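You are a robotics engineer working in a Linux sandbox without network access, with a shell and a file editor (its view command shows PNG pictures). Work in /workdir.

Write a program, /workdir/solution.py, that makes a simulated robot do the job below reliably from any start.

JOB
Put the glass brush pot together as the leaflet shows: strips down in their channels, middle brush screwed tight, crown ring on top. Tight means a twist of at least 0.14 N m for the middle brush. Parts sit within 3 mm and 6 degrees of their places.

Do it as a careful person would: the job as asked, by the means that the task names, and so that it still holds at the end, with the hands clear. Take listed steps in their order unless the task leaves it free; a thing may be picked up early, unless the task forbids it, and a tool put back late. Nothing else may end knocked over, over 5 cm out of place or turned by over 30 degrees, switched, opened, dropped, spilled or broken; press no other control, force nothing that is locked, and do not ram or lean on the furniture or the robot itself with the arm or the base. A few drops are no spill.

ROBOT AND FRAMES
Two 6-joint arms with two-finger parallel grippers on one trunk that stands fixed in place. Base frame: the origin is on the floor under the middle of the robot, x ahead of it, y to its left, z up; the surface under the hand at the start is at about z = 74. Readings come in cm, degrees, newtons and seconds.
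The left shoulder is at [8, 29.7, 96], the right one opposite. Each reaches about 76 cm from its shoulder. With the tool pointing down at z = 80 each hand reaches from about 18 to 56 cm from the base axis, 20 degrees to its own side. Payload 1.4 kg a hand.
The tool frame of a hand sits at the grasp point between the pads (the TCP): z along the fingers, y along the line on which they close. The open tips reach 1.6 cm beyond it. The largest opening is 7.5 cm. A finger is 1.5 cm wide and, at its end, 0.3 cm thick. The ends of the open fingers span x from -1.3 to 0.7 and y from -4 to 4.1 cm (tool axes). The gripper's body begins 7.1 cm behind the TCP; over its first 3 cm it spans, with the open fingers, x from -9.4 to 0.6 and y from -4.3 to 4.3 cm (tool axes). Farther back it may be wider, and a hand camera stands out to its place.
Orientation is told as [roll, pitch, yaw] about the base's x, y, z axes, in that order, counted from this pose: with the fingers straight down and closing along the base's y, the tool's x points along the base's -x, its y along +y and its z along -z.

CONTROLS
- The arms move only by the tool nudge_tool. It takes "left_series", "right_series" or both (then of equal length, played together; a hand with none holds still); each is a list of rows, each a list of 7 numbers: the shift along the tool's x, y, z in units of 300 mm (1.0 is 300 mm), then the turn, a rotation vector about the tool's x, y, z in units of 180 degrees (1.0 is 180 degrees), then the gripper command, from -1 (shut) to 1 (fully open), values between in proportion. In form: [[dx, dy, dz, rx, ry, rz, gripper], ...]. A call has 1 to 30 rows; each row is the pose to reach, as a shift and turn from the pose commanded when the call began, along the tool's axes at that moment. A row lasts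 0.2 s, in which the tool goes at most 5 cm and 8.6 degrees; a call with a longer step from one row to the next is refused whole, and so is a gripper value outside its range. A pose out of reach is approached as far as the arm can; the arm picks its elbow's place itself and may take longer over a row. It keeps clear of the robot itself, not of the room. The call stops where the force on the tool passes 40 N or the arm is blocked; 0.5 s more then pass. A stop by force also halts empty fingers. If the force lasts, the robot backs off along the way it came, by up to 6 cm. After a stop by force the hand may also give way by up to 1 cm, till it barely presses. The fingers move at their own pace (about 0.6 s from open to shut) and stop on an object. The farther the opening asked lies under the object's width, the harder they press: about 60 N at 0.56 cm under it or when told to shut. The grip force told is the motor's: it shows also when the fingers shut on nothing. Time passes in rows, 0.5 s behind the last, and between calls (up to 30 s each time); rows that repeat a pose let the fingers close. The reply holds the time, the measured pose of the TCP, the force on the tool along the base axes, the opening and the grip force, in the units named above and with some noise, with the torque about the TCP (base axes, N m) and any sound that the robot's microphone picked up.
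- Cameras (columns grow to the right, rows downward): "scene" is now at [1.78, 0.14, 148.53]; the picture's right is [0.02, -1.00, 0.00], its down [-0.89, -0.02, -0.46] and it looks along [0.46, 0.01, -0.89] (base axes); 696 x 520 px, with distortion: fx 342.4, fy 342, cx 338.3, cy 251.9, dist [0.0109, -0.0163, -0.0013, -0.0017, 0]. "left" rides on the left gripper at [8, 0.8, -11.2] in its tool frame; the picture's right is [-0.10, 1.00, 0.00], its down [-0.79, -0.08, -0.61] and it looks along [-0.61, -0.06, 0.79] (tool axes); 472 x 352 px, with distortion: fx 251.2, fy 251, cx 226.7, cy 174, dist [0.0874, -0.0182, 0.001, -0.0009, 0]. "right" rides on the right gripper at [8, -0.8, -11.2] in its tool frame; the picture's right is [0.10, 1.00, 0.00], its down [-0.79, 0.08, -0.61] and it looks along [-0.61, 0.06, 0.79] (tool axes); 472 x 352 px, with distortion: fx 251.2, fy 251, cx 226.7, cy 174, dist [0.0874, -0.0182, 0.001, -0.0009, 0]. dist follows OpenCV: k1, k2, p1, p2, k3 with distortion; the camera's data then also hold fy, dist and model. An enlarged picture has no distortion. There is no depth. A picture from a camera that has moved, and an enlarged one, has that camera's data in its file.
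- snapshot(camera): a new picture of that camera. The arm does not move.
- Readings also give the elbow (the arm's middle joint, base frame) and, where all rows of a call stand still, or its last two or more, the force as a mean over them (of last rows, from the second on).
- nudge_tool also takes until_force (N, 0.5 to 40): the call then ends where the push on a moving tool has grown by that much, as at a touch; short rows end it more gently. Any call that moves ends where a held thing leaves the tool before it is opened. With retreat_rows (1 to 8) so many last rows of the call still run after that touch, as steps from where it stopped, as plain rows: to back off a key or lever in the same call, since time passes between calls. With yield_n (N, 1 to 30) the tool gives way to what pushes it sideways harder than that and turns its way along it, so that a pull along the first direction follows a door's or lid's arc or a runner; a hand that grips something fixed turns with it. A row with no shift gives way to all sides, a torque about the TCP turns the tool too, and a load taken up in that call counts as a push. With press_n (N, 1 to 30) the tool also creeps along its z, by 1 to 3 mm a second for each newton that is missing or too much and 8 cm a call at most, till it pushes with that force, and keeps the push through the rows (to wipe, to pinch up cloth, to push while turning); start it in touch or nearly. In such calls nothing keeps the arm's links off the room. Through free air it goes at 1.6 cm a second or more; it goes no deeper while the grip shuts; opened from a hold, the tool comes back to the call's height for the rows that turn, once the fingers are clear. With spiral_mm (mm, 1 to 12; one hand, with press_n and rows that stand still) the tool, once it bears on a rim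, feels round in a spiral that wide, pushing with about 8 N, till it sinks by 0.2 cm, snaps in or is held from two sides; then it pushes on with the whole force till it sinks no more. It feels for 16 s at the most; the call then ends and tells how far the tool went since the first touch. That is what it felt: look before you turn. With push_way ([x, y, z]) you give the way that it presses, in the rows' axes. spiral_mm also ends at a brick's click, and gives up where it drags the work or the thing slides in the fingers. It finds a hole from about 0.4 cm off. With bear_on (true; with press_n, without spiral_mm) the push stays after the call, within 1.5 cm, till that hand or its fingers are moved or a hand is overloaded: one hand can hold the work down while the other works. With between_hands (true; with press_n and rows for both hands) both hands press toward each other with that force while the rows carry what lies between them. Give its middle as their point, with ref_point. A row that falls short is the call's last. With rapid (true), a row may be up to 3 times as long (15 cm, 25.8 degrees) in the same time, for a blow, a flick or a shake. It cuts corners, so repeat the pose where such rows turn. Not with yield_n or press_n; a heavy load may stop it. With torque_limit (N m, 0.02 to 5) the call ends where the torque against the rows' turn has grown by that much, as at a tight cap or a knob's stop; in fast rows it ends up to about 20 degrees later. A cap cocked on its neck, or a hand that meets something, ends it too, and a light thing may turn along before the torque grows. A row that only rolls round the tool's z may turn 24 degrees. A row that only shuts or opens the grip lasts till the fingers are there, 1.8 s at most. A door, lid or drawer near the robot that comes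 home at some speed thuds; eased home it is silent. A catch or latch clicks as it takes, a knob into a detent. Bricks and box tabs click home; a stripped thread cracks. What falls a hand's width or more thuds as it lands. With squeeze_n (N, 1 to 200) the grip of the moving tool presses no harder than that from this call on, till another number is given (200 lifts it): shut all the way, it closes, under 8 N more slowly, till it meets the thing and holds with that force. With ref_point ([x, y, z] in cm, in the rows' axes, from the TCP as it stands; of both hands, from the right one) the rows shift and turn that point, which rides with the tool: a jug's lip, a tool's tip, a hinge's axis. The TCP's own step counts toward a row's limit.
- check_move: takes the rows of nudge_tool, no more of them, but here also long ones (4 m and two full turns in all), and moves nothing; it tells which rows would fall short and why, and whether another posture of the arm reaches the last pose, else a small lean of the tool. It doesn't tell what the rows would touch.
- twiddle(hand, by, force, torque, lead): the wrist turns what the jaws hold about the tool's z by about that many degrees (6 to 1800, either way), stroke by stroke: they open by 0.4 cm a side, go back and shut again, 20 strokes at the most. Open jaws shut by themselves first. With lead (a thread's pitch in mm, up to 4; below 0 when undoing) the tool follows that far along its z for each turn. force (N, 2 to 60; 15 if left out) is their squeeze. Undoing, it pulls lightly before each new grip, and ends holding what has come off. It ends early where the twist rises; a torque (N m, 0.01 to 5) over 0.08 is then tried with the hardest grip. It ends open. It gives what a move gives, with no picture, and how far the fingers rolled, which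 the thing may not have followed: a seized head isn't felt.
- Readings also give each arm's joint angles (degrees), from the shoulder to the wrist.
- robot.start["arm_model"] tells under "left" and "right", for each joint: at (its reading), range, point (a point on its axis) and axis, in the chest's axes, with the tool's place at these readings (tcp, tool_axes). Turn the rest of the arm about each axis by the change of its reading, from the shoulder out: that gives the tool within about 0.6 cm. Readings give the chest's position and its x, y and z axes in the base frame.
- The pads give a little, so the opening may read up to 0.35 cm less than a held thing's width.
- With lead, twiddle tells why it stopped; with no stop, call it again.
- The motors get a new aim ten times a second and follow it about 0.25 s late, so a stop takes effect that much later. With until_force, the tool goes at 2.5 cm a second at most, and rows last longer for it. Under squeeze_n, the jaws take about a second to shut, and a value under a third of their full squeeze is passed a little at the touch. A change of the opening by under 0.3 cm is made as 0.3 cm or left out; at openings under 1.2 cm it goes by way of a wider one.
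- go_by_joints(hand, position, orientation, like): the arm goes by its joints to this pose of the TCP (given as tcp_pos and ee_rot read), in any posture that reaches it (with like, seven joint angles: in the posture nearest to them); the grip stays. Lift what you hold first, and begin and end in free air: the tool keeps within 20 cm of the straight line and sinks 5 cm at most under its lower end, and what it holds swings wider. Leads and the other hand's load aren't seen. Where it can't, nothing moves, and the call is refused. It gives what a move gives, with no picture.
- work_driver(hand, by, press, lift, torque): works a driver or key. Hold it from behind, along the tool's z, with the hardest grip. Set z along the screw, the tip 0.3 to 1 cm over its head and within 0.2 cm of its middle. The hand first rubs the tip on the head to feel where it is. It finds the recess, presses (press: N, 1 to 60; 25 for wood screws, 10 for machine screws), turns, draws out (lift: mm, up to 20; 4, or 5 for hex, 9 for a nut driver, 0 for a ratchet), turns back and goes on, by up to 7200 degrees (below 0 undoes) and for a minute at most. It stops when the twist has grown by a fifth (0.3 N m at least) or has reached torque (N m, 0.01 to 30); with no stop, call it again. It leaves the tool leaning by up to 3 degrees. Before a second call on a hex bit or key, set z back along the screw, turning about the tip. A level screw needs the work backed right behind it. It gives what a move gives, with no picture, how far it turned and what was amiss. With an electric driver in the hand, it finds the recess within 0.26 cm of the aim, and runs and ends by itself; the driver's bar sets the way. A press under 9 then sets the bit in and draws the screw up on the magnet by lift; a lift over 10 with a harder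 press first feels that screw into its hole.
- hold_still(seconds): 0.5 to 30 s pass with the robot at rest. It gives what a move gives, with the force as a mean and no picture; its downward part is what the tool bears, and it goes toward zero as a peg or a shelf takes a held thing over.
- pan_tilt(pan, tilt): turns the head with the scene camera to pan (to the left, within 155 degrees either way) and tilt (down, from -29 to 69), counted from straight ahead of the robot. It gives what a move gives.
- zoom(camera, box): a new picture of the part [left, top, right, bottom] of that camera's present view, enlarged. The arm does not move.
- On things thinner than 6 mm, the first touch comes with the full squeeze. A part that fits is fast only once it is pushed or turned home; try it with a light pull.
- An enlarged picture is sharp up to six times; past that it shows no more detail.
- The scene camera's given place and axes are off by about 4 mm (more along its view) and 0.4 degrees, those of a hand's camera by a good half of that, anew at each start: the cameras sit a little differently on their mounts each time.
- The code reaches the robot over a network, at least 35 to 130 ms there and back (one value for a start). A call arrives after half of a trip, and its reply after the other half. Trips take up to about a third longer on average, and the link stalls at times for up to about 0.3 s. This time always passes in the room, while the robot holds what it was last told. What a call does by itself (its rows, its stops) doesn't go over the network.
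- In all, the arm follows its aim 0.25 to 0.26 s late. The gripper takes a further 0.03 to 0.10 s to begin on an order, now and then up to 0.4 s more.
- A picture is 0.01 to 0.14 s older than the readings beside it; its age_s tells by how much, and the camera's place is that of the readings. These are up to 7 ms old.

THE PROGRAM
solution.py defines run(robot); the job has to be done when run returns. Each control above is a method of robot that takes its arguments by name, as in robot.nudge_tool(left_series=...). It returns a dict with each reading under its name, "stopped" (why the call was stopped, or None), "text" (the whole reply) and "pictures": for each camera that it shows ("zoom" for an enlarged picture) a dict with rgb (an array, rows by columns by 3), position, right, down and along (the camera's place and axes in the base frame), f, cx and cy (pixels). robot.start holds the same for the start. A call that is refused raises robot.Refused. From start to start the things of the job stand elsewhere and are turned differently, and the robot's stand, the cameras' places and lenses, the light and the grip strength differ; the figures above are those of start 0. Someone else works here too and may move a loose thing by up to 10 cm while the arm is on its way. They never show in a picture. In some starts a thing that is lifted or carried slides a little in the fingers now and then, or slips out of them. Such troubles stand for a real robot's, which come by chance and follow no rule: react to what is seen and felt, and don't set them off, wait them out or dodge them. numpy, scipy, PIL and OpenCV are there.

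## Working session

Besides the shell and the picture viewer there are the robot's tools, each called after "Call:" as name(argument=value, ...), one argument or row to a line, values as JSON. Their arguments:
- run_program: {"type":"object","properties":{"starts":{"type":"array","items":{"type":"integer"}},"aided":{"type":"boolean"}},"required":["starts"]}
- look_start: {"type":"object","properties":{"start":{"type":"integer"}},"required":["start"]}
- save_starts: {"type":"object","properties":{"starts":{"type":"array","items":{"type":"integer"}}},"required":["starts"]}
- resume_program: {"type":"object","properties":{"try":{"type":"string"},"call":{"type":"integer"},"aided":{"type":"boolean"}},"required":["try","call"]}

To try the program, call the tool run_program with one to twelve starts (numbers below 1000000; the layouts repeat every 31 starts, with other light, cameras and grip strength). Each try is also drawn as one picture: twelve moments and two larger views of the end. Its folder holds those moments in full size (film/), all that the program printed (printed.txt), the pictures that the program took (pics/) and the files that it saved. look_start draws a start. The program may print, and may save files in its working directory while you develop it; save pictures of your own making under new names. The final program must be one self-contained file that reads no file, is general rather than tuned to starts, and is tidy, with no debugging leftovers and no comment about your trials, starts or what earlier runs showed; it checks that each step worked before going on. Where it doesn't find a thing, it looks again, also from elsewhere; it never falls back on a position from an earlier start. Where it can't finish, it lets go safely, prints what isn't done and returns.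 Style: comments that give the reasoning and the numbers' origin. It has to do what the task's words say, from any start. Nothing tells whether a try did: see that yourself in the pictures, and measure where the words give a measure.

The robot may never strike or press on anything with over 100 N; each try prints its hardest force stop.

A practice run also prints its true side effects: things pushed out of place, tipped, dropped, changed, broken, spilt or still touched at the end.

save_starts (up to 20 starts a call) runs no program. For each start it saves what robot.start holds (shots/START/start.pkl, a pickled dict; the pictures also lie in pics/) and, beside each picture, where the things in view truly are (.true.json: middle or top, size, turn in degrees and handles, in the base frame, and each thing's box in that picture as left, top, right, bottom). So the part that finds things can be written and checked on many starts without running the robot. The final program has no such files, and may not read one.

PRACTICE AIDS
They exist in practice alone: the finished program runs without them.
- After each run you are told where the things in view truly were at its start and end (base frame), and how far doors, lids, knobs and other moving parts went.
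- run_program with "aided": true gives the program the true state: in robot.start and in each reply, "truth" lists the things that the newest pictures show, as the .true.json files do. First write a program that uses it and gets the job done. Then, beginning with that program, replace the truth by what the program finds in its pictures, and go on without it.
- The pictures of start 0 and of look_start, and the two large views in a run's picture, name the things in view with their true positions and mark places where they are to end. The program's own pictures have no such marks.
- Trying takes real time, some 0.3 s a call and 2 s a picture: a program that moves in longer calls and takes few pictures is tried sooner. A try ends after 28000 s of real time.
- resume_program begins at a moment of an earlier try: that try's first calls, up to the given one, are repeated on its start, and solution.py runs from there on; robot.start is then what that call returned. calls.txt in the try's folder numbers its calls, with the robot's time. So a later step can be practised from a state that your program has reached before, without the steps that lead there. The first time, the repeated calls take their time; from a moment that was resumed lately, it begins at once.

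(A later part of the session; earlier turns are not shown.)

```bash
cd /workdir; ls; ls runs src dev; wc -l src/*; cat src/a_geometry.py
```

```text
dev
k0.py
mont.py
pics
runs
shots
solution.py
src
start0
t.py
view
dev:
base0.py
cal.pkl
e1.py
e2.py
e3.py
e4.py
fit0.py
tools.py

runs:
002_start1
004_start0
005_start0
006_start0
007_start0
007_start3
008_start0
009_start0
009_start1
009_start10
009_start2
009_start3
009_start4
009_start5
009_start6
009_start7
009_start8
009_start9

src:
a_geometry.py
b_arm.py
c_vision.py
  112 src/a_geometry.py
  166 src/b_arm.py
  222 src/c_vision.py
  500 total
"""Put the glass brush pot together: six strips, the middle brush, the crown ring.

The arms are soft and their readings are off by degrees, while a strip has half a millimetre
of play in its channel. So everything rests on sight: models of the parts are fitted to the
edges in enlarged pictures, the pot (stuck to the table) serves as the target on which cameras
and arms are calibrated, and each part is lined up over its place with two cameras at once.

Lengths are in cm and angles in degrees, poses are 4 x 4 matrices in the base frame, and a
twist is a small change of a pose along its own axes: three shifts (cm), three turns (rad).
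"""
import cv2
import numpy as np
from scipy.optimize import least_squares
from scipy.spatial import ConvexHull
from scipy.spatial.transform import Rotation

X, Y, Z = 0, 1, 2
UP = np.array([0.0, 0.0, 1.0])
TABLE = 74.0


class Setback(Exception):
    """A step went wrong in a way that a fresh look and another attempt may mend."""


# ---------------------------------------------------------------- poses (all work on stacks)

def shift(x=0.0, y=0.0, z=0.0):
    place = np.stack(np.broadcast_arrays(x, y, z), -1)
    pose = np.tile(np.eye(4), place.shape[:-1] + (1, 1))
    pose[..., :3, 3] = place
    return pose


def spin(axis, degrees):
    angle = np.radians(degrees)
    pose = np.tile(np.eye(4), np.shape(angle) + (1, 1))
    i, j = (axis + 1) % 3, (axis + 2) % 3
    pose[..., i, i] = pose[..., j, j] = np.cos(angle)
    pose[..., j, i] = np.sin(angle)
    pose[..., i, j] = -np.sin(angle)
    return pose


def frame(axes, place):
    pose = shift(*np.moveaxis(np.asarray(place, float), -1, 0))
    pose[..., :3, :3] = axes
    return pose


def inverse(pose):
    axes = np.swapaxes(pose[..., :3, :3], -1, -2)
    return frame(axes, -(axes @ pose[..., :3, 3:])[..., 0])


def placed(pose, points):
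    """The n x 3 points as each pose of the stack carries them."""
    return np.asarray(points) @ np.swapaxes(pose[..., :3, :3], -1, -2) + pose[..., None, :3, 3]


def from_twist(twist):
    return frame(Rotation.from_rotvec(twist[..., 3:]).as_matrix(), twist[..., :3])


def to_twist(pose):
    return np.concatenate([pose[..., :3, 3], Rotation.from_matrix(pose[..., :3, :3]).as_rotvec()], -1)


def distance(a, b):
    """How far two poses are apart, in cm and in degrees."""
    step = inverse(a) @ b
    cosine = (np.trace(step[..., :3, :3], axis1=-2, axis2=-1) - 1) / 2
    return length(step[..., :3, 3]), np.degrees(np.arccos(np.clip(cosine, -1, 1)))


def length(vectors):
    return np.linalg.norm(vectors, axis=-1)


def unit(vectors):
    return vectors / np.maximum(length(vectors), 1e-9)[..., None]


def spread(cm, degrees):
    """Covariance of a twist from its standard deviations (one number or one per axis each)."""
    return np.diag(np.r_[np.broadcast_to(cm, 3), np.radians(np.broadcast_to(degrees, 3))] ** 2)


def carried(covariance, pose):
    """A twist's covariance, told along the axes of a frame in which its own frame has this pose."""
    adjoint = np.zeros((6, 6))
    adjoint[:3, :3] = adjoint[3:, 3:] = pose[:3, :3]
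    adjoint[:3, 3:] = np.cross(pose[:3, 3], pose[:3, :3].T).T
    return adjoint @ covariance @ adjoint.T


def beads(start, end, radius, count):
    """A row of equal balls (x, y, z, radius): the stuff that moving bodies are modelled of."""
    return np.c_[np.linspace(start, end, count), np.full(count, radius)]


def placed_balls(pose, balls):
    middles = placed(pose, balls[:, :3])
    return np.concatenate([middles, np.broadcast_to(balls[:, 3:], middles.shape[:-1] + (1,))], -1)


def ball_gap(balls, others):
    """Least gap between two (stacks of) sets of balls."""
    a, b = balls[..., :3], others[..., :3]
    square = (a * a).sum(-1)[..., None] + (b * b).sum(-1)[..., None, :] - 2 * a @ np.swapaxes(b, -1, -2)
    return (np.sqrt(np.maximum(square, 0)) - balls[..., 3:] - others[..., None, :, 3]).min((-1, -2))
```

```bash
cd /workdir; cat src/b_arm.py
```

```text
# ---------------------------------------------------------------- the arms

# Link lengths and joint ranges are those of robot.start["arm_model"], with both arms' angles
# counted the same way round and zero where the upper arm stands upright and the tool points down.
UPPER_ARM, FOREARM, WRIST_DROP = 26.4, (24.5, 0.0, 6.0), 7.4
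TOOL_DOWN = np.diag([-1.0, 1.0, -1.0, 1.0])
TCP_FROM_WRIST = np.array([4.4, 0.0, 16.63])
JOINT_LOW = np.array([-100.0, -88.0, -88.0, -178.0, -88.0, -118.0])
JOINT_HIGH = np.array([100.0, 118.0, 85.0, -2.0, 88.0, 118.0])
OPEN = 7.5       # largest opening
FINGERTIP = 1.6  # how far the tips reach beyond the TCP

# The hand as balls, in tool axes, measured on side views of it. A finger is a triangular plate
# with its straight edge at x = 0.65, 0.3 thick at the tip and 2.4 at its root; y counts from its pad.
FINGER = np.vstack([
    beads((0.4, 0.2, 1.35), (-0.3, 0.2, 1.35), 0.25, 3),
    beads((0.4, 0.25, 0.85), (-0.8, 0.25, 0.85), 0.28, 4),
    beads((0.35, 0.3, 0.2), (-1.4, 0.3, 0.2), 0.33, 4),
    beads((0.3, 0.35, -0.55), (-2.1, 0.35, -0.55), 0.4, 4),
    beads((0.2, 0.45, -1.4), (-2.8, 0.45, -1.4), 0.5, 4),
    beads((0.0, 0.7, -2.6), (-3.7, 0.7, -2.6), 0.75, 4),
    beads((-0.3, 1.0, -4.1), (-5.2, 1.0, -4.1), 1.05, 4),
    beads((-0.5, 1.25, -6.3), (-8.5, 1.25, -6.3), 1.4, 5)])
PALM = np.vstack([beads((-0.7, y, -8.3), (-8.3, y, -8.3), 1.55, 4) for y in (-3.0, 0.0, 3.0)] + [
    beads((-4.4, 0, -12.0), (-4.4, 0, -16.0), 3.2, 2),
    beads((-0.5, 0, -12.2), (6.0, 0, -12.2), 1.0, 5),  # the camera's stalk
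    [(8.5, 0, -12.2, 2.4), (-8.5, 0, -10.2, 1.8)]])
LINKS = (beads((0, 0, 5), (0, 0, UPPER_ARM), 4.8, 4),
         beads((5, 0, 6), (22, 0, 6), 4.2, 4),
         np.array([(0, 0, 0, 4.6), (4.5, 0, -2.5, 4.0), (5.5, 0, -7.4, 4.4)]))


def hand_balls(opening):
    finger = FINGER + [0, opening / 2, 0, 0]
    return np.vstack([finger, finger * [1, -1, 1, 1], PALM])


def link_poses(joints):
    """Upper arm, forearm, wrist and tool in the frame of the arm's foot."""
    q = np.moveaxis(joints, -1, 0)
    upper = spin(Z, q[0]) @ shift(x=2.0) @ spin(Y, q[1])
    fore = upper @ shift(z=UPPER_ARM) @ spin(Y, q[2])
    wrist = fore @ shift(*FOREARM) @ spin(Y, q[3])
    tool = wrist @ shift(z=-WRIST_DROP) @ spin(X, q[4]) @ spin(Z, q[5]) @ TOOL_DOWN @ shift(*TCP_FROM_WRIST)
    return upper, fore, wrist, tool


def joints_for(tool):
    """Inverse of link_poses, elbow up (the only posture that the ranges allow); NaN out of reach."""
    x, y, z = np.moveaxis(tool[..., :3, 3] - tool[..., :3, :3] @ TCP_FROM_WRIST, -1, 0)
    swing = np.arctan2(y, x)
    rest = spin(Z, -np.degrees(swing)) @ tool @ TOOL_DOWN
    pitch = (np.arctan2(rest[..., 0, 2], rest[..., 2, 2]) + 4.2) % (2 * np.pi) - 4.2
    lean = np.arcsin(np.clip(-rest[..., 1, 2], -1, 1))
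    roll = np.arctan2(rest[..., 1, 0], rest[..., 1, 1])
    out = np.hypot(x, y) - 2.0 + WRIST_DROP * np.sin(pitch)
    up = z + WRIST_DROP * np.cos(pitch)
    forearm = length(FOREARM)
    cosine = (out ** 2 + up ** 2 - UPPER_ARM ** 2 - forearm ** 2) / (2 * UPPER_ARM * forearm)
    bend = np.arccos(np.where(abs(cosine) < 1, cosine, np.nan))
    shoulder = np.arctan2(out, up) - np.arctan2(forearm * np.sin(bend), UPPER_ARM + forearm * cosine)
    elbow = bend - np.arctan2(FOREARM[0], FOREARM[2])
    return np.degrees(np.stack([swing, shoulder, elbow, pitch - shoulder - elbow, lean, roll], -1))


def joint_room(joints):
    """Degrees left to the nearest end of a range; the stretched elbow (-76) counts as one."""
    room = np.minimum(joints - JOINT_LOW, JOINT_HIGH - joints).min(-1)
    return np.nan_to_num(np.minimum(room, (joints[..., 2] + 76) / 3), nan=-90.0)


class Arm:
    """One arm: what it reads, what it was told, and where it truly is."""

    # What calibration solves for, with the sizes that the robot's description lets one expect:
    # joint zeros, the camera's mount, the arm's foot, sag of the three lifting joints per cm of
    # lever, and the play in the first joint (the only one that gravity doesn't hold to one side).
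    ERRORS = np.r_[0.8, 0.8, 1.0, 3.0, 3.0, 3.5, [0.25] * 3, [0.005] * 3, [0.15] * 3, [0.004] * 3,
                   0.01, 0.01, 0.03, 0.15]

    def __init__(self, name, start):
        self.name = name
        self.side = 1 if name == "left" else -1
        self.foot = shift(6.0, 30.0 * self.side, 96.0)
        self.errors = np.zeros(len(self.ERRORS))
        self.sightings = []
        self.read(start)
        self.aim = self.joints.copy()   # the commanded joints; no reading tells them
        self.play = 0.0                 # -1 .. 1: the side of its play that the first joint lies on
        self.opening = OPEN             # commanded
        self.part = self.grasp = None   # the part held, and its pose in the tool's frame
        self.mount = None
        self.learn_mount(start)
        # Swung outward and drawn in, the arm hides nothing of the table from the head.
        self.parked = np.array([50.0 * self.side, -15.0, 10.0, -20.0, 0.0, 0.0])

    def read(self, reply):
        turn = Rotation.from_euler("xyz", reply[self.name + "_ee_rot"], degrees=True).as_matrix()
        self.reading = frame(turn, reply[self.name + "_tcp_pos"]) @ TOOL_DOWN
        self.joints = joints_for(inverse(self.foot) @ self.reading)
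        self.force = np.array(reply[self.name + "_contact_force"])
        self.torque = np.array(reply[self.name + "_wrist_torque"])
        self.gap = reply[self.name + "_finger_gap"]

    def learn_mount(self, reply):
        self.mount = inverse(self.reading) @ camera_pose(reply["pictures"][self.name])

    def as_read(self, joints):
        return self.foot @ link_poses(joints)[3]

    def true_joints(self, joints, errors, play):
        true = joints + errors[:6]
        pitch = np.radians(np.cumsum(true[..., 1:4], -1))
        hand = -15 * np.sin(pitch[..., 2])
        fore = hand / 2 + FOREARM[0] * np.cos(pitch[..., 1])
        whole = fore + UPPER_ARM * np.sin(pitch[..., 0])
        true[..., 1:4] += errors[18:21] * np.stack([whole, fore, hand], -1)
        true[..., 0] += errors[21] * play
        return true

    def links(self, joints, play=0.0, errors=None):
        errors = self.errors if errors is None else errors
        foot = self.foot @ from_twist(errors[12:18])
        return [foot @ link for link in link_poses(self.true_joints(joints, errors, play))]

    @property
    def tool(self):
        return self.links(self.joints, self.play)[3]

    def camera(self, joints, play=0.0, errors=None):
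        errors = self.errors if errors is None else errors
        return self.links(joints, play, errors)[3] @ self.mount @ from_twist(errors[6:12])

    def solve(self, tool):
        """The joint readings at which the tool truly has this pose."""
        true = joints_for(inverse(self.foot @ from_twist(self.errors[12:18])) @ tool)
        guess = true - self.errors[:6]
        return guess + true - self.true_joints(guess, self.errors, 0.0)

    def balls(self, joints, opening=None, load=None):
        """The arm as balls; load is more balls in the tool's frame."""
        hand = hand_balls(self.gap if opening is None else opening)
        bodies = LINKS + (hand if load is None else np.vstack([hand, load]),)
        return np.concatenate([placed_balls(*pair) for pair in zip(self.links(joints), bodies)], -2)

    @property
    def load(self):
        return None if self.part is None else placed_balls(self.grasp, self.part.balls)

    def calibrate(self, picture, pot, seen, covariance):
        """Take in one more sighting of the pot by the hand's camera, and solve for the errors anew."""
        # The floor is what this model of the arm leaves unexplained.
        weight = np.linalg.cholesky(np.linalg.inv(covariance + spread(0.05, 0.1))).T
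        self.sightings.append((picture.joints, picture.play, inverse(picture.pose) @ seen, weight))
        joints, plays, views, weights = map(np.array, zip(*self.sightings))

        def misfit(scaled):
            miss = to_twist(inverse(pot) @ self.camera(joints, plays, scaled * self.ERRORS) @ views)
            miss = (weights @ miss[..., None])[..., 0]
            # Softened beyond three deviations, so that one false fit can't bend the whole.
            return np.r_[(miss / (1 + (length(miss)[:, None] / 6) ** 2) ** 0.25).ravel(), scaled]

        answer = least_squares(misfit, self.errors / self.ERRORS)
        self.errors = answer.x * self.ERRORS
```

```bash
cd /workdir; cat src/c_vision.py; cat dev/fit0.py
```

```text
# ---------------------------------------------------------------- pictures and model fitting

def camera_pose(data):
    axes = Rotation.from_matrix(np.array([data["right"], data["down"], data["along"]]).T).as_matrix()
    return frame(axes, data["position"])


class Picture:
    """An enlarged (hence undistorted) picture, with the camera's best known pose."""

    def __init__(self, data, pose, blockers=np.zeros((0, 4))):
        self.rgb = cv2.GaussianBlur(np.asarray(data["rgb"], np.float32), (0, 0), 0.7)
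        self.focal, self.centre = data["f"], np.array([data["cx"], data["cy"]])
        self.size = np.array(self.rgb.shape[1::-1])
        self.pose = pose
        self.blockers = blockers  # balls of the robot that may stand in the view
        self.joints = self.play = None
        self.maps = {}

    @property
    def eye(self):
        return self.pose[:3, 3]

    def project(self, points):
        local = (points - self.eye) @ self.pose[:3, :3]
        return local[..., :2] / np.maximum(local[..., 2:], 1e-3) * self.focal + self.centre

    def rays(self, pixels):
        flat = (np.asarray(pixels, float) - self.centre) / self.focal
        return np.concatenate([flat, np.ones_like(flat[..., :1])], -1) @ self.pose[:3, :3].T

    def at_height(self, pixels, z):
        rays = self.rays(pixels)
        return self.eye + rays * (z - self.eye[2]) / np.minimum(rays[..., 2:], -1e-3)

    def scale(self, point):
        """Pixels per cm at that point."""
        return self.focal / max((point - self.eye) @ self.pose[:3, 2], 3.0)

    def shows(self, points):
        pixels = self.project(points)
        inside = ((pixels > 3) & (pixels < self.size - 4)).all(-1)
        return inside & ~blocked(self.eye, points, self.blockers)

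    def map(self, colour):
        if colour not in self.maps:
            self.maps[colour] = colour(self.rgb).astype(np.float32)
        return self.maps[colour]


def blocked(eye, points, balls):
    """Which points do the balls hide from the eye?"""
    reach = length(points - eye)[:, None]
    middles = balls[:, :3] - eye
    along = (points - eye) / reach @ middles.T
    aside = (middles ** 2).sum(1) - along ** 2
    return ((aside < balls[:, 3] ** 2) & (along > balls[:, 3] + 1.5) & (along < reach)).any(1)


def sample(image, pixels):
    pixels = pixels.astype(np.float32)
    return cv2.remap(image, pixels[..., 0], pixels[..., 1], cv2.INTER_LINEAR, borderMode=cv2.BORDER_REPLICATE)


def ramp(values, low, high):
    return np.clip((values - low) / (high - low), 0, 1)


# Colour maps, 0 to 1. They are ratios, so shade and exposure matter little; the lower ends lie
# above what the brown trays and the grey table reach under a colour cast.

def redness(rgb):
    red, green = rgb[..., 0], np.maximum(rgb[..., 1], rgb[..., 2])
    return ramp((red - green) / (red + green + 20), 0.17, 0.40)


def tealness(rgb):
    green = np.minimum(rgb[..., 1], rgb[..., 2] * 1.15)
    return ramp((green - rgb[..., 0]) / (green + rgb[..., 0] + 20), 0.08, 0.2) * (rgb[..., 2] < 1.35 * rgb[..., 1])


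def lit_teal(rgb):
    """The pot's top faces catch more light than its walls."""
    return tealness(rgb) * rgb[..., 1] / 200


class Solid:
    """A convex body that knows its outline as seen from any side."""

    def __init__(self, corners, spacing=0.25):
        self.corners = np.array(corners, float)
        planes = ConvexHull(self.corners).equations
        self.planes = planes[np.unique(planes.round(4) + 0.0, axis=0, return_index=True)[1]]
        touches = abs(self.corners @ self.planes[:, :3].T + self.planes[:, 3]) < 1e-3
        marks = []
        for i, j in zip(*np.triu_indices(len(self.corners), 1)):
            faces = np.flatnonzero(touches[i] & touches[j])
            if len(faces) == 2:
                edge = self.corners[j] - self.corners[i]
                count = max(1, round(length(edge) / spacing))
                marks += [(self.corners[i] + edge * (k + 0.5) / count, unit(edge), faces) for k in range(count)]
        self.points, self.tangents, self.faces = map(np.array, zip(*marks))

    def outline(self, eye):
        """Points on the outline, and there the direction out of the body, square to the sight line."""
        facing = self.planes[:, :3] @ eye + self.planes[:, 3] > 0
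        on = facing[self.faces[:, 0]] != facing[self.faces[:, 1]]
        points = self.points[on]
        outward = unit(np.cross(self.tangents[on], points - eye))
        outward *= np.sign((outward * (points - self.corners.mean(0))).sum(1))[:, None]
        return points, outward

    def entry(self, eye, points):
        """Where sight lines enter the body (0 at the eye, 1 at the point); infinite if they miss it."""
        rate = (points - eye) @ self.planes[:, :3].T
        when = -(self.planes[:, :3] @ eye + self.planes[:, 3]) / np.where(abs(rate) < 1e-9, 1e-9, rate)
        enter, leave = np.where(rate < 0, when, -np.inf).max(1), np.where(rate >= 0, when, np.inf).min(1)
        return np.where(enter < leave, enter, np.inf)


def joint_outline(eye, solids, screens=()):
    """The outline of several solids of one colour, less what other solids screen."""
    found = []
    for solid in solids:
        points, outward = solid.outline(eye)
        keep = np.ones(len(points), bool)
        for other in solids:
            if other is not solid:
                keep &= np.isinf(other.entry(eye, points + 0.1 * outward))
        for screen in screens:
            keep &= screen.entry(eye, points - 0.08 * outward) > 1
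        found.append((points[keep], outward[keep]))
    return [np.vstack(column) for column in zip(*found)]


def find_edges(picture, colour, pixels, normals, reach):
    """Along each normal, where the colour map drops within reach (px), and whether it does at all."""
    step = max(reach / 12, 0.5)
    offsets = np.arange(-int(reach / step) - 3, int(reach / step) + 4) * step
    spots = pixels[:, None] + offsets[:, None] * normals[:, None]
    profile = sample(picture.map(colour), spots)
    drop = profile[:, :-4] - profile[:, 4:]
    offsets, rows = offsets[2:-2], np.arange(len(pixels))
    window = np.exp(-0.5 * (offsets / reach) ** 2)
    best = (drop * window).argmax(1)
    found = drop[rows, best] > 0.1
    if step < 1:
        # The maps aren't linear in a blurred edge's mix, so the raw colours give the exact place.
        rgb = sample(picture.rgb, spots)
        drop = length(rgb[:, 1:-3] - rgb[:, 3:-1])
        best = np.where(abs(offsets - offsets[best][:, None]) <= 1.5, drop, -1).argmax(1)
    best = np.clip(best, 1, len(offsets) - 2)
    before, peak, after = (drop[rows, best + k] for k in (-1, 0, 1))
    between = np.clip(0.5 * (before - after) / np.minimum(before - 2 * peak + after, -1e-6), -0.5, 0.5)
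    return offsets[best] + between * step, found


class Fit:
    """A model's pose, its covariance, and per picture the share and number of edge points borne out."""

    def __init__(self, pose, covariance, shares, counts):
        self.pose, self.covariance, self.shares, self.counts = pose, covariance, shares, counts
        self.share = sum(counts) / max(sum(c / s for c, s in zip(counts, shares) if s), 1)


def fit(model, pictures, expected, covariance, reach, start=None):
    """Pull a model onto the edges in the pictures, looking within reach (cm) at first and then ever closer."""
    pose = expected if start is None else start
    prior = np.linalg.inv(covariance)
    reaches = [reach * 0.65 ** k for k in range(12) if reach * 0.65 ** k > 0.1] + [0.1, 0.08]
    for reach in reaches:
        matches = []
        for index, picture in enumerate(pictures):
            for colour, points, outward in model.outline(placed(inverse(pose), [picture.eye])[0]):
                shown = picture.shows(placed(pose, points))
                if not shown.any():
                    continue
                points, world = points[shown], placed(pose, points[shown])
                pixels = picture.project(world)
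                # The outward direction is square to the edge in space, but not quite so in the picture.
                tangent = np.cross(outward[shown] @ pose[:3, :3].T, unit(world - picture.eye))
                normals = unit((picture.project(world + 0.01 * tangent) - pixels)[:, ::-1] * [1, -1])
                away = picture.project(placed(pose, points + 0.01 * outward[shown])) - pixels
                normals *= np.sign((normals * away).sum(1))[:, None]
                span = max(reach * picture.scale(world.mean(0)), 2.5)
                offsets, found = find_edges(picture, colour, pixels, normals, span)
                matches.append((index, points, pixels + normals * offsets[:, None], normals, found, span))
        for _ in range(2):
            information, slope = prior.copy(), prior @ to_twist(inverse(expected) @ pose)
            tried, met = np.zeros((2, len(pictures)))
            for index, points, targets, normals, found, span in matches:
                picture = pictures[index]
                view = inverse(picture.pose) @ pose
                local = placed(view, points)
                miss = ((picture.project(placed(pose, points)) - targets) * normals).sum(1)
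                pull = np.c_[normals, -(normals * local[:, :2]).sum(1) / local[:, 2]]
                pull = pull * picture.focal / local[:, 2:] @ view[:3, :3]
                jacobian = np.c_[pull, np.cross(points, pull)]
                # Cauchy weights; neighbours on one edge err alike, so six count as one.
                weight = found / (miss ** 2 + (span / 5) ** 2) / 6
                information += jacobian.T @ (jacobian * weight[:, None])
                slope += jacobian.T @ (weight * miss)
                tried[index] += len(points)
                met[index] += (found & (abs(miss) < 0.45 * span)).sum()
            pose = pose @ from_twist(-np.linalg.solve(information, slope))
    return Fit(pose, np.linalg.inv(information), met / np.maximum(tried, 1), met)


def search(model, pictures, expected, covariance, reach, tries, good):
    """Fit from the expected pose, then from others within its spread, until a share of good is borne out."""
    draws = np.random.default_rng(0).multivariate_normal(np.zeros(6), covariance, tries)
    draws[0] = 0
    best = None
    for draw in draws:
        found = fit(model, pictures, expected, covariance, reach, expected @ from_twist(draw))
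        if best is None or found.share * sum(found.counts) > best.share * sum(best.counts):
            best = found
        if best.share >= good and sum(best.counts) >= 40:
            break
    return best

from dev.tools import *
from scipy.spatial import ConvexHull
def T(R,p): M=np.eye(4);M[:3,:3]=R;M[:3,3]=p;return M
def app(M,P): return P@M[:3,:3].T+M[:3,3]
def twist(x): return T(Rot.from_rotvec(x[3:6]).as_matrix(),x[:3])
def steps(feat,uv,n,reach):
    s=np.arange(-reach-2,reach+2.01,.5)
    t=n[:,::-1]*[-1,1]
    pr=0
    for k in (-1,0,1):
        q=uv[:,None]+s[None,:,None]*n[:,None]+k*t[:,None]
        pr=pr+cv2.remap(feat,q[...,0].astype(np.float32),q[...,1].astype(np.float32),cv2.INTER_LINEAR,borderValue=np.nan)/3
    g=np.nan_to_num(pr[:,:-4]-pr[:,4:]);s=s[2:-2]
    w=g*np.exp(-.5*(s/(reach*1.))**2)
    i=np.clip(w.argmax(1),1,len(s)-2);r=np.arange(len(i))
    a,b,c=g[r,i-1],g[r,i],g[r,i+1]
    d=np.clip(.5*(a-c)/np.minimum(a-2*b+c,-1e-6),-1,1)
    return s[i]+.5*d,b
def pot_edges(s):
    Ro,Ri,back,lip,lt,hw,ow,op=s
    P=[];N=[]
    for k in range(6):
        Rz=rot([0,0,1],60*k)
        def add(a,b,n,m):
            for t in np.linspace(0,1,m): P.append(Rz@[*(np.array(a)*(1-t)+np.array(b)*t),0]);N.append(Rz@[*n,0])
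        for d in np.linspace(0,60,10,endpoint=False): e=rot([0,0,1],d+60*k)[:,0];P.append(e*Ro);N.append(e)
        for d in np.linspace(15,45,8): e=rot([0,0,1],d+60*k)[:,0];P.append(e*Ri);N.append(-e)
        add((back,-1.05),(back,1.05),(-1,0),6)
        for g in (1,-1):
            add((lt,g*.98),(lt,g*1.42),(-1,0),3);add((lip,g*.95),(lip,g*1.12),(1,0),2)
            add((6.68,g*hw),(6.9,g*hw),(0,-g),2);add((6.35,g*ow),(7.05,g*ow),(0,g),3);add((6.37,g*op),(6.37,g*op),(0,-g),1)
    return np.array(P),np.array(N)
def match(cam,feat,M,P,N,reach):
    W=app(M,P);uv=cam.proj(W);Tn=np.cross(N,[0,0,1.])@M[:3,:3].T
    t=cam.proj(W+Tn*.01)-uv;n=t[:,::-1]*[-1,1];n/=np.linalg.norm(n,axis=1,keepdims=True)
    o=cam.proj(W+N@M[:3,:3].T*.01)-uv;n*=np.sign((n*o).sum(1))[:,None]
    d,g=steps(feat,uv,n,reach)
    return uv+n*d[:,None],n,g
def topfeat(cam,col):
    return -np.linalg.norm(cv2.GaussianBlur(cam.rgb.astype(np.float32),(0,0),.7)-np.float32(col),axis=2)
def overlay(cam,pts,col=(255,255,0),scale=2,im=None):
    if im is None: im=cv2.resize(cam.rgb,None,fx=scale,fy=scale,interpolation=cv2.INTER_CUBIC)
    for u in (pts+.5)*scale-.5: cv2.circle(im,tuple(np.round(u*16).astype(int)),16,col,-1,cv2.LINE_AA,4)
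    return im
```

```bash
cd /workdir; cat dev/base0.py dev/e4.py dev/tools.py
```

```text
import numpy as np, pickle, cv2
from scipy.spatial.transform import Rotation as Rot
np.set_printoptions(precision=2,suppress=True,linewidth=160)
R0=np.diag([-1.,1,-1])
BASE={'left':np.array([6.,30,96]),'right':np.array([6.,-30,96])}
def unit(v): v=np.asarray(v,float); return v/np.linalg.norm(v)
def rot(ax,deg): return Rot.from_rotvec(unit(ax)*np.radians(deg)).as_matrix()
def ori(*e): return Rot.from_euler('xyz',e,degrees=True).as_matrix()@R0
def pose(r,h): return np.array(r[h+'_tcp_pos'],float), ori(*r[h+'_ee_rot'])
LO=np.array([-140,-88,-88,-178,-88,-118.]);HI=np.array([140,118,85,-2,88,118.])
def fk(h,a):
    R1=rot([0,0,1],a[0]);Y=lambda d:rot([0,1,0],d)
    W=BASE[h]+R1@(np.array([2,0,0])+Y(a[1])@[0,0,26.4]+Y(a[1]+a[2])@[24.5,0,6]+Y(a[1]+a[2]+a[3])@[0,0,-7.4])
    R=R1@Y(a[1]+a[2]+a[3])@rot([1,0,0],a[4])@rot([0,0,1],a[5])@R0
    return W+R@[4.4,0,16.63],R
def ik(h,p,R):
    W=p-R@[4.4,0,16.63]-BASE[h]
    a1=np.degrees(np.arctan2(W[1],W[0]))
    M=rot([0,0,1],-a1)@R@R0
    pit,a5,a6=Rot.from_matrix(M).as_euler('YXZ',degrees=True)
    r=np.hypot(W[0],W[1])-2+7.4*np.sin(np.radians(pit)); z=W[2]+7.4*np.cos(np.radians(pit))
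    L1,L2=26.4,np.hypot(24.5,6); d=np.hypot(r,z)
    c=(d*d-L1*L1-L2*L2)/(2*L1*L2)
    if abs(c)>1: return None
    bend=np.degrees(np.arccos(c))
    a2=np.degrees(np.arctan2(r,z)-np.arctan2(L2*np.sin(np.radians(bend)),L1+L2*c))
    a3=bend-np.degrees(np.arctan2(24.5,6))
    return np.array([a1,a2,a3,pit-a2-a3,a5,a6])
def joints(r,h):
    q=r[h+'_joint angles'];s=1 if h=='right' else -1
    return np.array([s*q[0],q[1],q[3]-90,q[4]-90,-s*(q[5]-90),-s*q[6]])
def ok(a): return a is not None and (a>LO+2).all() and (a<HI-2).all()
class X:
    def __init__(s,robot):
        s.robot=robot;s.r=robot.start;s.cmd={h:pose(s.r,h) for h in BASE};s.g={h:1 for h in BASE};s.log=[]
    def path(s,h,poses,g=None,**kw):
        if g is not None: s.g[h]=g
        for i in range(0,len(poses),30):
            p0,Ra=s.cmd[h];ch=poses[i:i+30]
            rows=[[*(Ra.T@(p-p0)/30),*(Rot.from_matrix(Ra.T@R).as_rotvec()/np.pi),s.g[h]] for p,R in ch]
            s.r=s.robot.nudge_tool(**{h+'_series':rows},**kw);s.cmd[h]=ch[-1]
            extra=[l for l in s.r['text'].split('\n') if ':' in l and l.split(':')[0] not in s.r and 'allow a turn' not in l or ':' not in l]
            if s.r['stopped'] or extra: print('STOP',s.r['stopped'],extra)
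        return s.r
    def line(s,h,p,R=None,g=None,step=3.,**kw):
        p0,Ra=s.cmd[h];p=np.array(p,float);R=Ra if R is None else R
        w=Rot.from_matrix(Ra.T@R).as_rotvec()
        n=int(max(np.linalg.norm(p-p0)/step,np.degrees(np.linalg.norm(w))/8))+1
        return s.path(h,[(p0+(p-p0)*k/n,Ra@Rot.from_rotvec(w*k/n).as_matrix()) for k in range(1,n+1)],g,**kw)
    def jmove(s,h,p,R=None,g=None):
        a0=ik(h,*s.cmd[h]);a1=p if R is None else ik(h,np.array(p,float),R)
        assert ok(a1),a1
        n=2
        while True:
            P=[fk(h,a0+(a1-a0)*k/n) for k in range(n+1)]
            if all(np.linalg.norm(a[0]-b[0])<4 and np.degrees(Rot.from_matrix(a[1].T@b[1]).magnitude())<8 for a,b in zip(P,P[1:])): break
            n+=1
        return s.path(h,P[1:],g)
    def err(s,h):
        p,R=pose(s.r,h);return p-s.cmd[h][0],Rot.from_matrix(R@s.cmd[h][1].T).as_rotvec(degrees=True)
    def campose(s,c):
        if c=='scene': return s.scene
        p,R=pose(s.r,c);sg=1 if c=='left' else -1
        right=unit([-0.0975*sg,0.995,0]);al=unit([-0.609,-0.06*sg,0.791]);
        return dict(position=p+R@[8,0.8*sg,-11.2],right=R@right,along=R@al,down=R@np.cross(al,right),f=251.2,cx=226.7,cy=174.)
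    def snap(s,c):
        r=s.robot.snapshot(camera=c);p=r['pictures'][c]
        if c=='scene': s.scene=p
        s.keep(c,p,r);return p
    def keep(s,c,p,r):
        s.log.append(dict(cam=c,pic=p,truth=r.get('truth'),r={k:v for k,v in s.r.items() if k not in('pictures','truth')}))
    def zoom(s,c,P,half):
        cam=s.campose(c);d=np.array(P)-cam['position'];z=d@cam['along']
        u=cam['cx']+cam['f']*(d@cam['right'])/z;v=cam['cy']+cam['f']*(d@cam['down'])/z;w=cam['f']*half/z
        W,H=(696,520) if c=='scene' else (472,352)
        w=min(max(w,H/12),H/2);wx=w*W/H
        u=np.clip(u,wx,W-wx);v=np.clip(v,w,H-w)
        r=s.robot.zoom(camera=c,box=[int(u-wx),int(v-w),int(u+wx),int(v+w)]);s.keep(c,r['pictures']['zoom'],r);return r['pictures']['zoom']
    def save(s): pickle.dump(s.log,open('log.pkl','wb'))
def lookpose(h,target,dist,az,el,roll=0):
    """tool pose with the hand camera's upper picture half on target; az: viewing direction, el: down angle"""
    sg=1 if h=='left' else -1
    al=unit([-0.609,-0.06*sg,0.791]);right=unit([-0.0975*sg,0.995,0]);C=np.array([right,np.cross(al,right),al]).T@rot([1,0,0],16)
    d=np.array([np.cos(np.radians(az))*np.cos(np.radians(el)),np.sin(np.radians(az))*np.cos(np.radians(el)),-np.sin(np.radians(el))])
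    rt=np.array([-np.sin(np.radians(az)),np.cos(np.radians(az)),0]);Wc=np.array([rt,np.cross(d,rt),d]).T@rot([0,0,1],roll)
    R=Wc@C.T
    return np.array(target)-d*dist-R@[8,0.8*sg,-11.2],R
from dev.base0 import *
def run(robot):
    x=X(robot)
    for h,s in (('right',-1),('left',1)): x.jmove(h,np.array([50*s,-15,10,-20,0,0.]))
    robot.pan_tilt(pan=0,tilt=58); sc=x.snap('scene')
    pot=np.array([t['centre'] for t in robot.start['truth'] if t['name']=='brush pot'][0]);pot[2]=86.8
    x.zoom('scene',pot,10)
    def area(xs,ys):
        P=np.array([[a,b,76] for a in xs for b in ys])-sc['position'];z=P@sc['along']
        u=sc['cx']+sc['f']*(P@sc['right'])/z;v=sc['cy']+sc['f']*(P@sc['down'])/z
        r=robot.zoom(camera='scene',box=[int(max(u.min(),0)),int(v.min()),int(min(u.max(),696)),int(v.max())]);x.keep('scene',r['pictures']['zoom'],r)
    area((17,80),(-15,63));area((17,75),(-68,0));area((17,100),(-68,63))
    x.save()
import sys; sys.path.insert(0,'/workdir/dev')
from base0 import *
from PIL import Image
from scipy.optimize import least_squares
from scipy.ndimage import map_coordinates
def load(run):
    import glob
    return pickle.load(open(glob.glob(f'/workdir/runs/{run:03d}_*')[0]+'/log.pkl','rb'))
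class Cam:
    def __init__(s,p):
        s.p=np.array(p['position'],float);s.R=np.array([p['right'],p['down'],p['along']],float);s.f=p['f'];s.c=np.array([p['cx'],p['cy']]);s.rgb=p['rgb']
        u,_,vt=np.linalg.svd(s.R);s.R=u@vt
    def proj(s,P):
        d=(np.asarray(P)-s.p)@s.R.T;return d[...,:2]/d[...,2:]*s.f+s.c
    def ray(s,uv):
        uv=np.asarray(uv,float);d=np.concatenate([(uv-s.c)/s.f,np.ones(uv.shape[:-1]+(1,))],-1)@s.R;return d/np.linalg.norm(d,axis=-1,keepdims=True)
    def onz(s,uv,z):
        d=s.ray(uv);return s.p+d*((z-s.p[2])/d[...,2:])
def show(name,ims,cols=2,scale=1):
    ims=[cv2.resize(np.ascontiguousarray(i),None,fx=scale,fy=scale,interpolation=cv2.INTER_CUBIC) if scale!=1 else i for i in ims]
    w=max(i.shape[1] for i in ims);h=max(i.shape[0] for i in ims)
    W=np.zeros((h*((len(ims)+cols-1)//cols),w*cols,3),np.uint8)
    for k,i in enumerate(ims):
        if i.ndim==2: i=np.dstack([i]*3)
        W[(k//cols)*h:(k//cols)*h+i.shape[0],(k%cols)*w:(k%cols)*w+i.shape[1]]=i
    Image.fromarray(W).save(f'/workdir/view/{name}.png')
def rectify(cam,o,ex,ey,xr,yr,ppc,grid=1):
    xs=np.arange(xr[0],xr[1],1/ppc);ys=np.arange(yr[1],yr[0],-1/ppc)
    P=np.array(o)+xs[None,:,None]*np.array(ex)+ys[:,None,None]*np.array(ey)
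    uv=cam.proj(P).astype(np.float32);im=cv2.remap(cam.rgb,uv[...,0],uv[...,1],cv2.INTER_CUBIC)
    if grid:
        o2=im.copy()
        for x in np.arange(np.ceil(xr[0]/grid)*grid,xr[1],grid):
            u=int(round((x-xr[0])*ppc));cv2.line(o2,(u,0),(u,im.shape[0]),(255,255,0),1);cv2.putText(im,f'{x:g}',(u+2,12),0,.4,(255,255,0))
        for y in np.arange(np.ceil(yr[0]/grid)*grid,yr[1],grid):
            v=int(round((yr[1]-y)*ppc));cv2.line(o2,(0,v),(im.shape[1],v),(255,255,0),1);cv2.putText(im,f'{y:g}',(2,v-2),0,.4,(255,255,0))
        im=cv2.addWeighted(im,.7,o2,.3,0)
    return im
import json,glob
def pics(run,start='*'):
    out=[]
    for f in sorted(glob.glob(f'/workdir/runs/{run:03d}_start{start}/pics/*.png')):
        p=json.load(open(f[:-4]+'.json'));p['rgb']=np.array(Image.open(f).convert('RGB'));p['file']=f;out.append(p)
    return out
```

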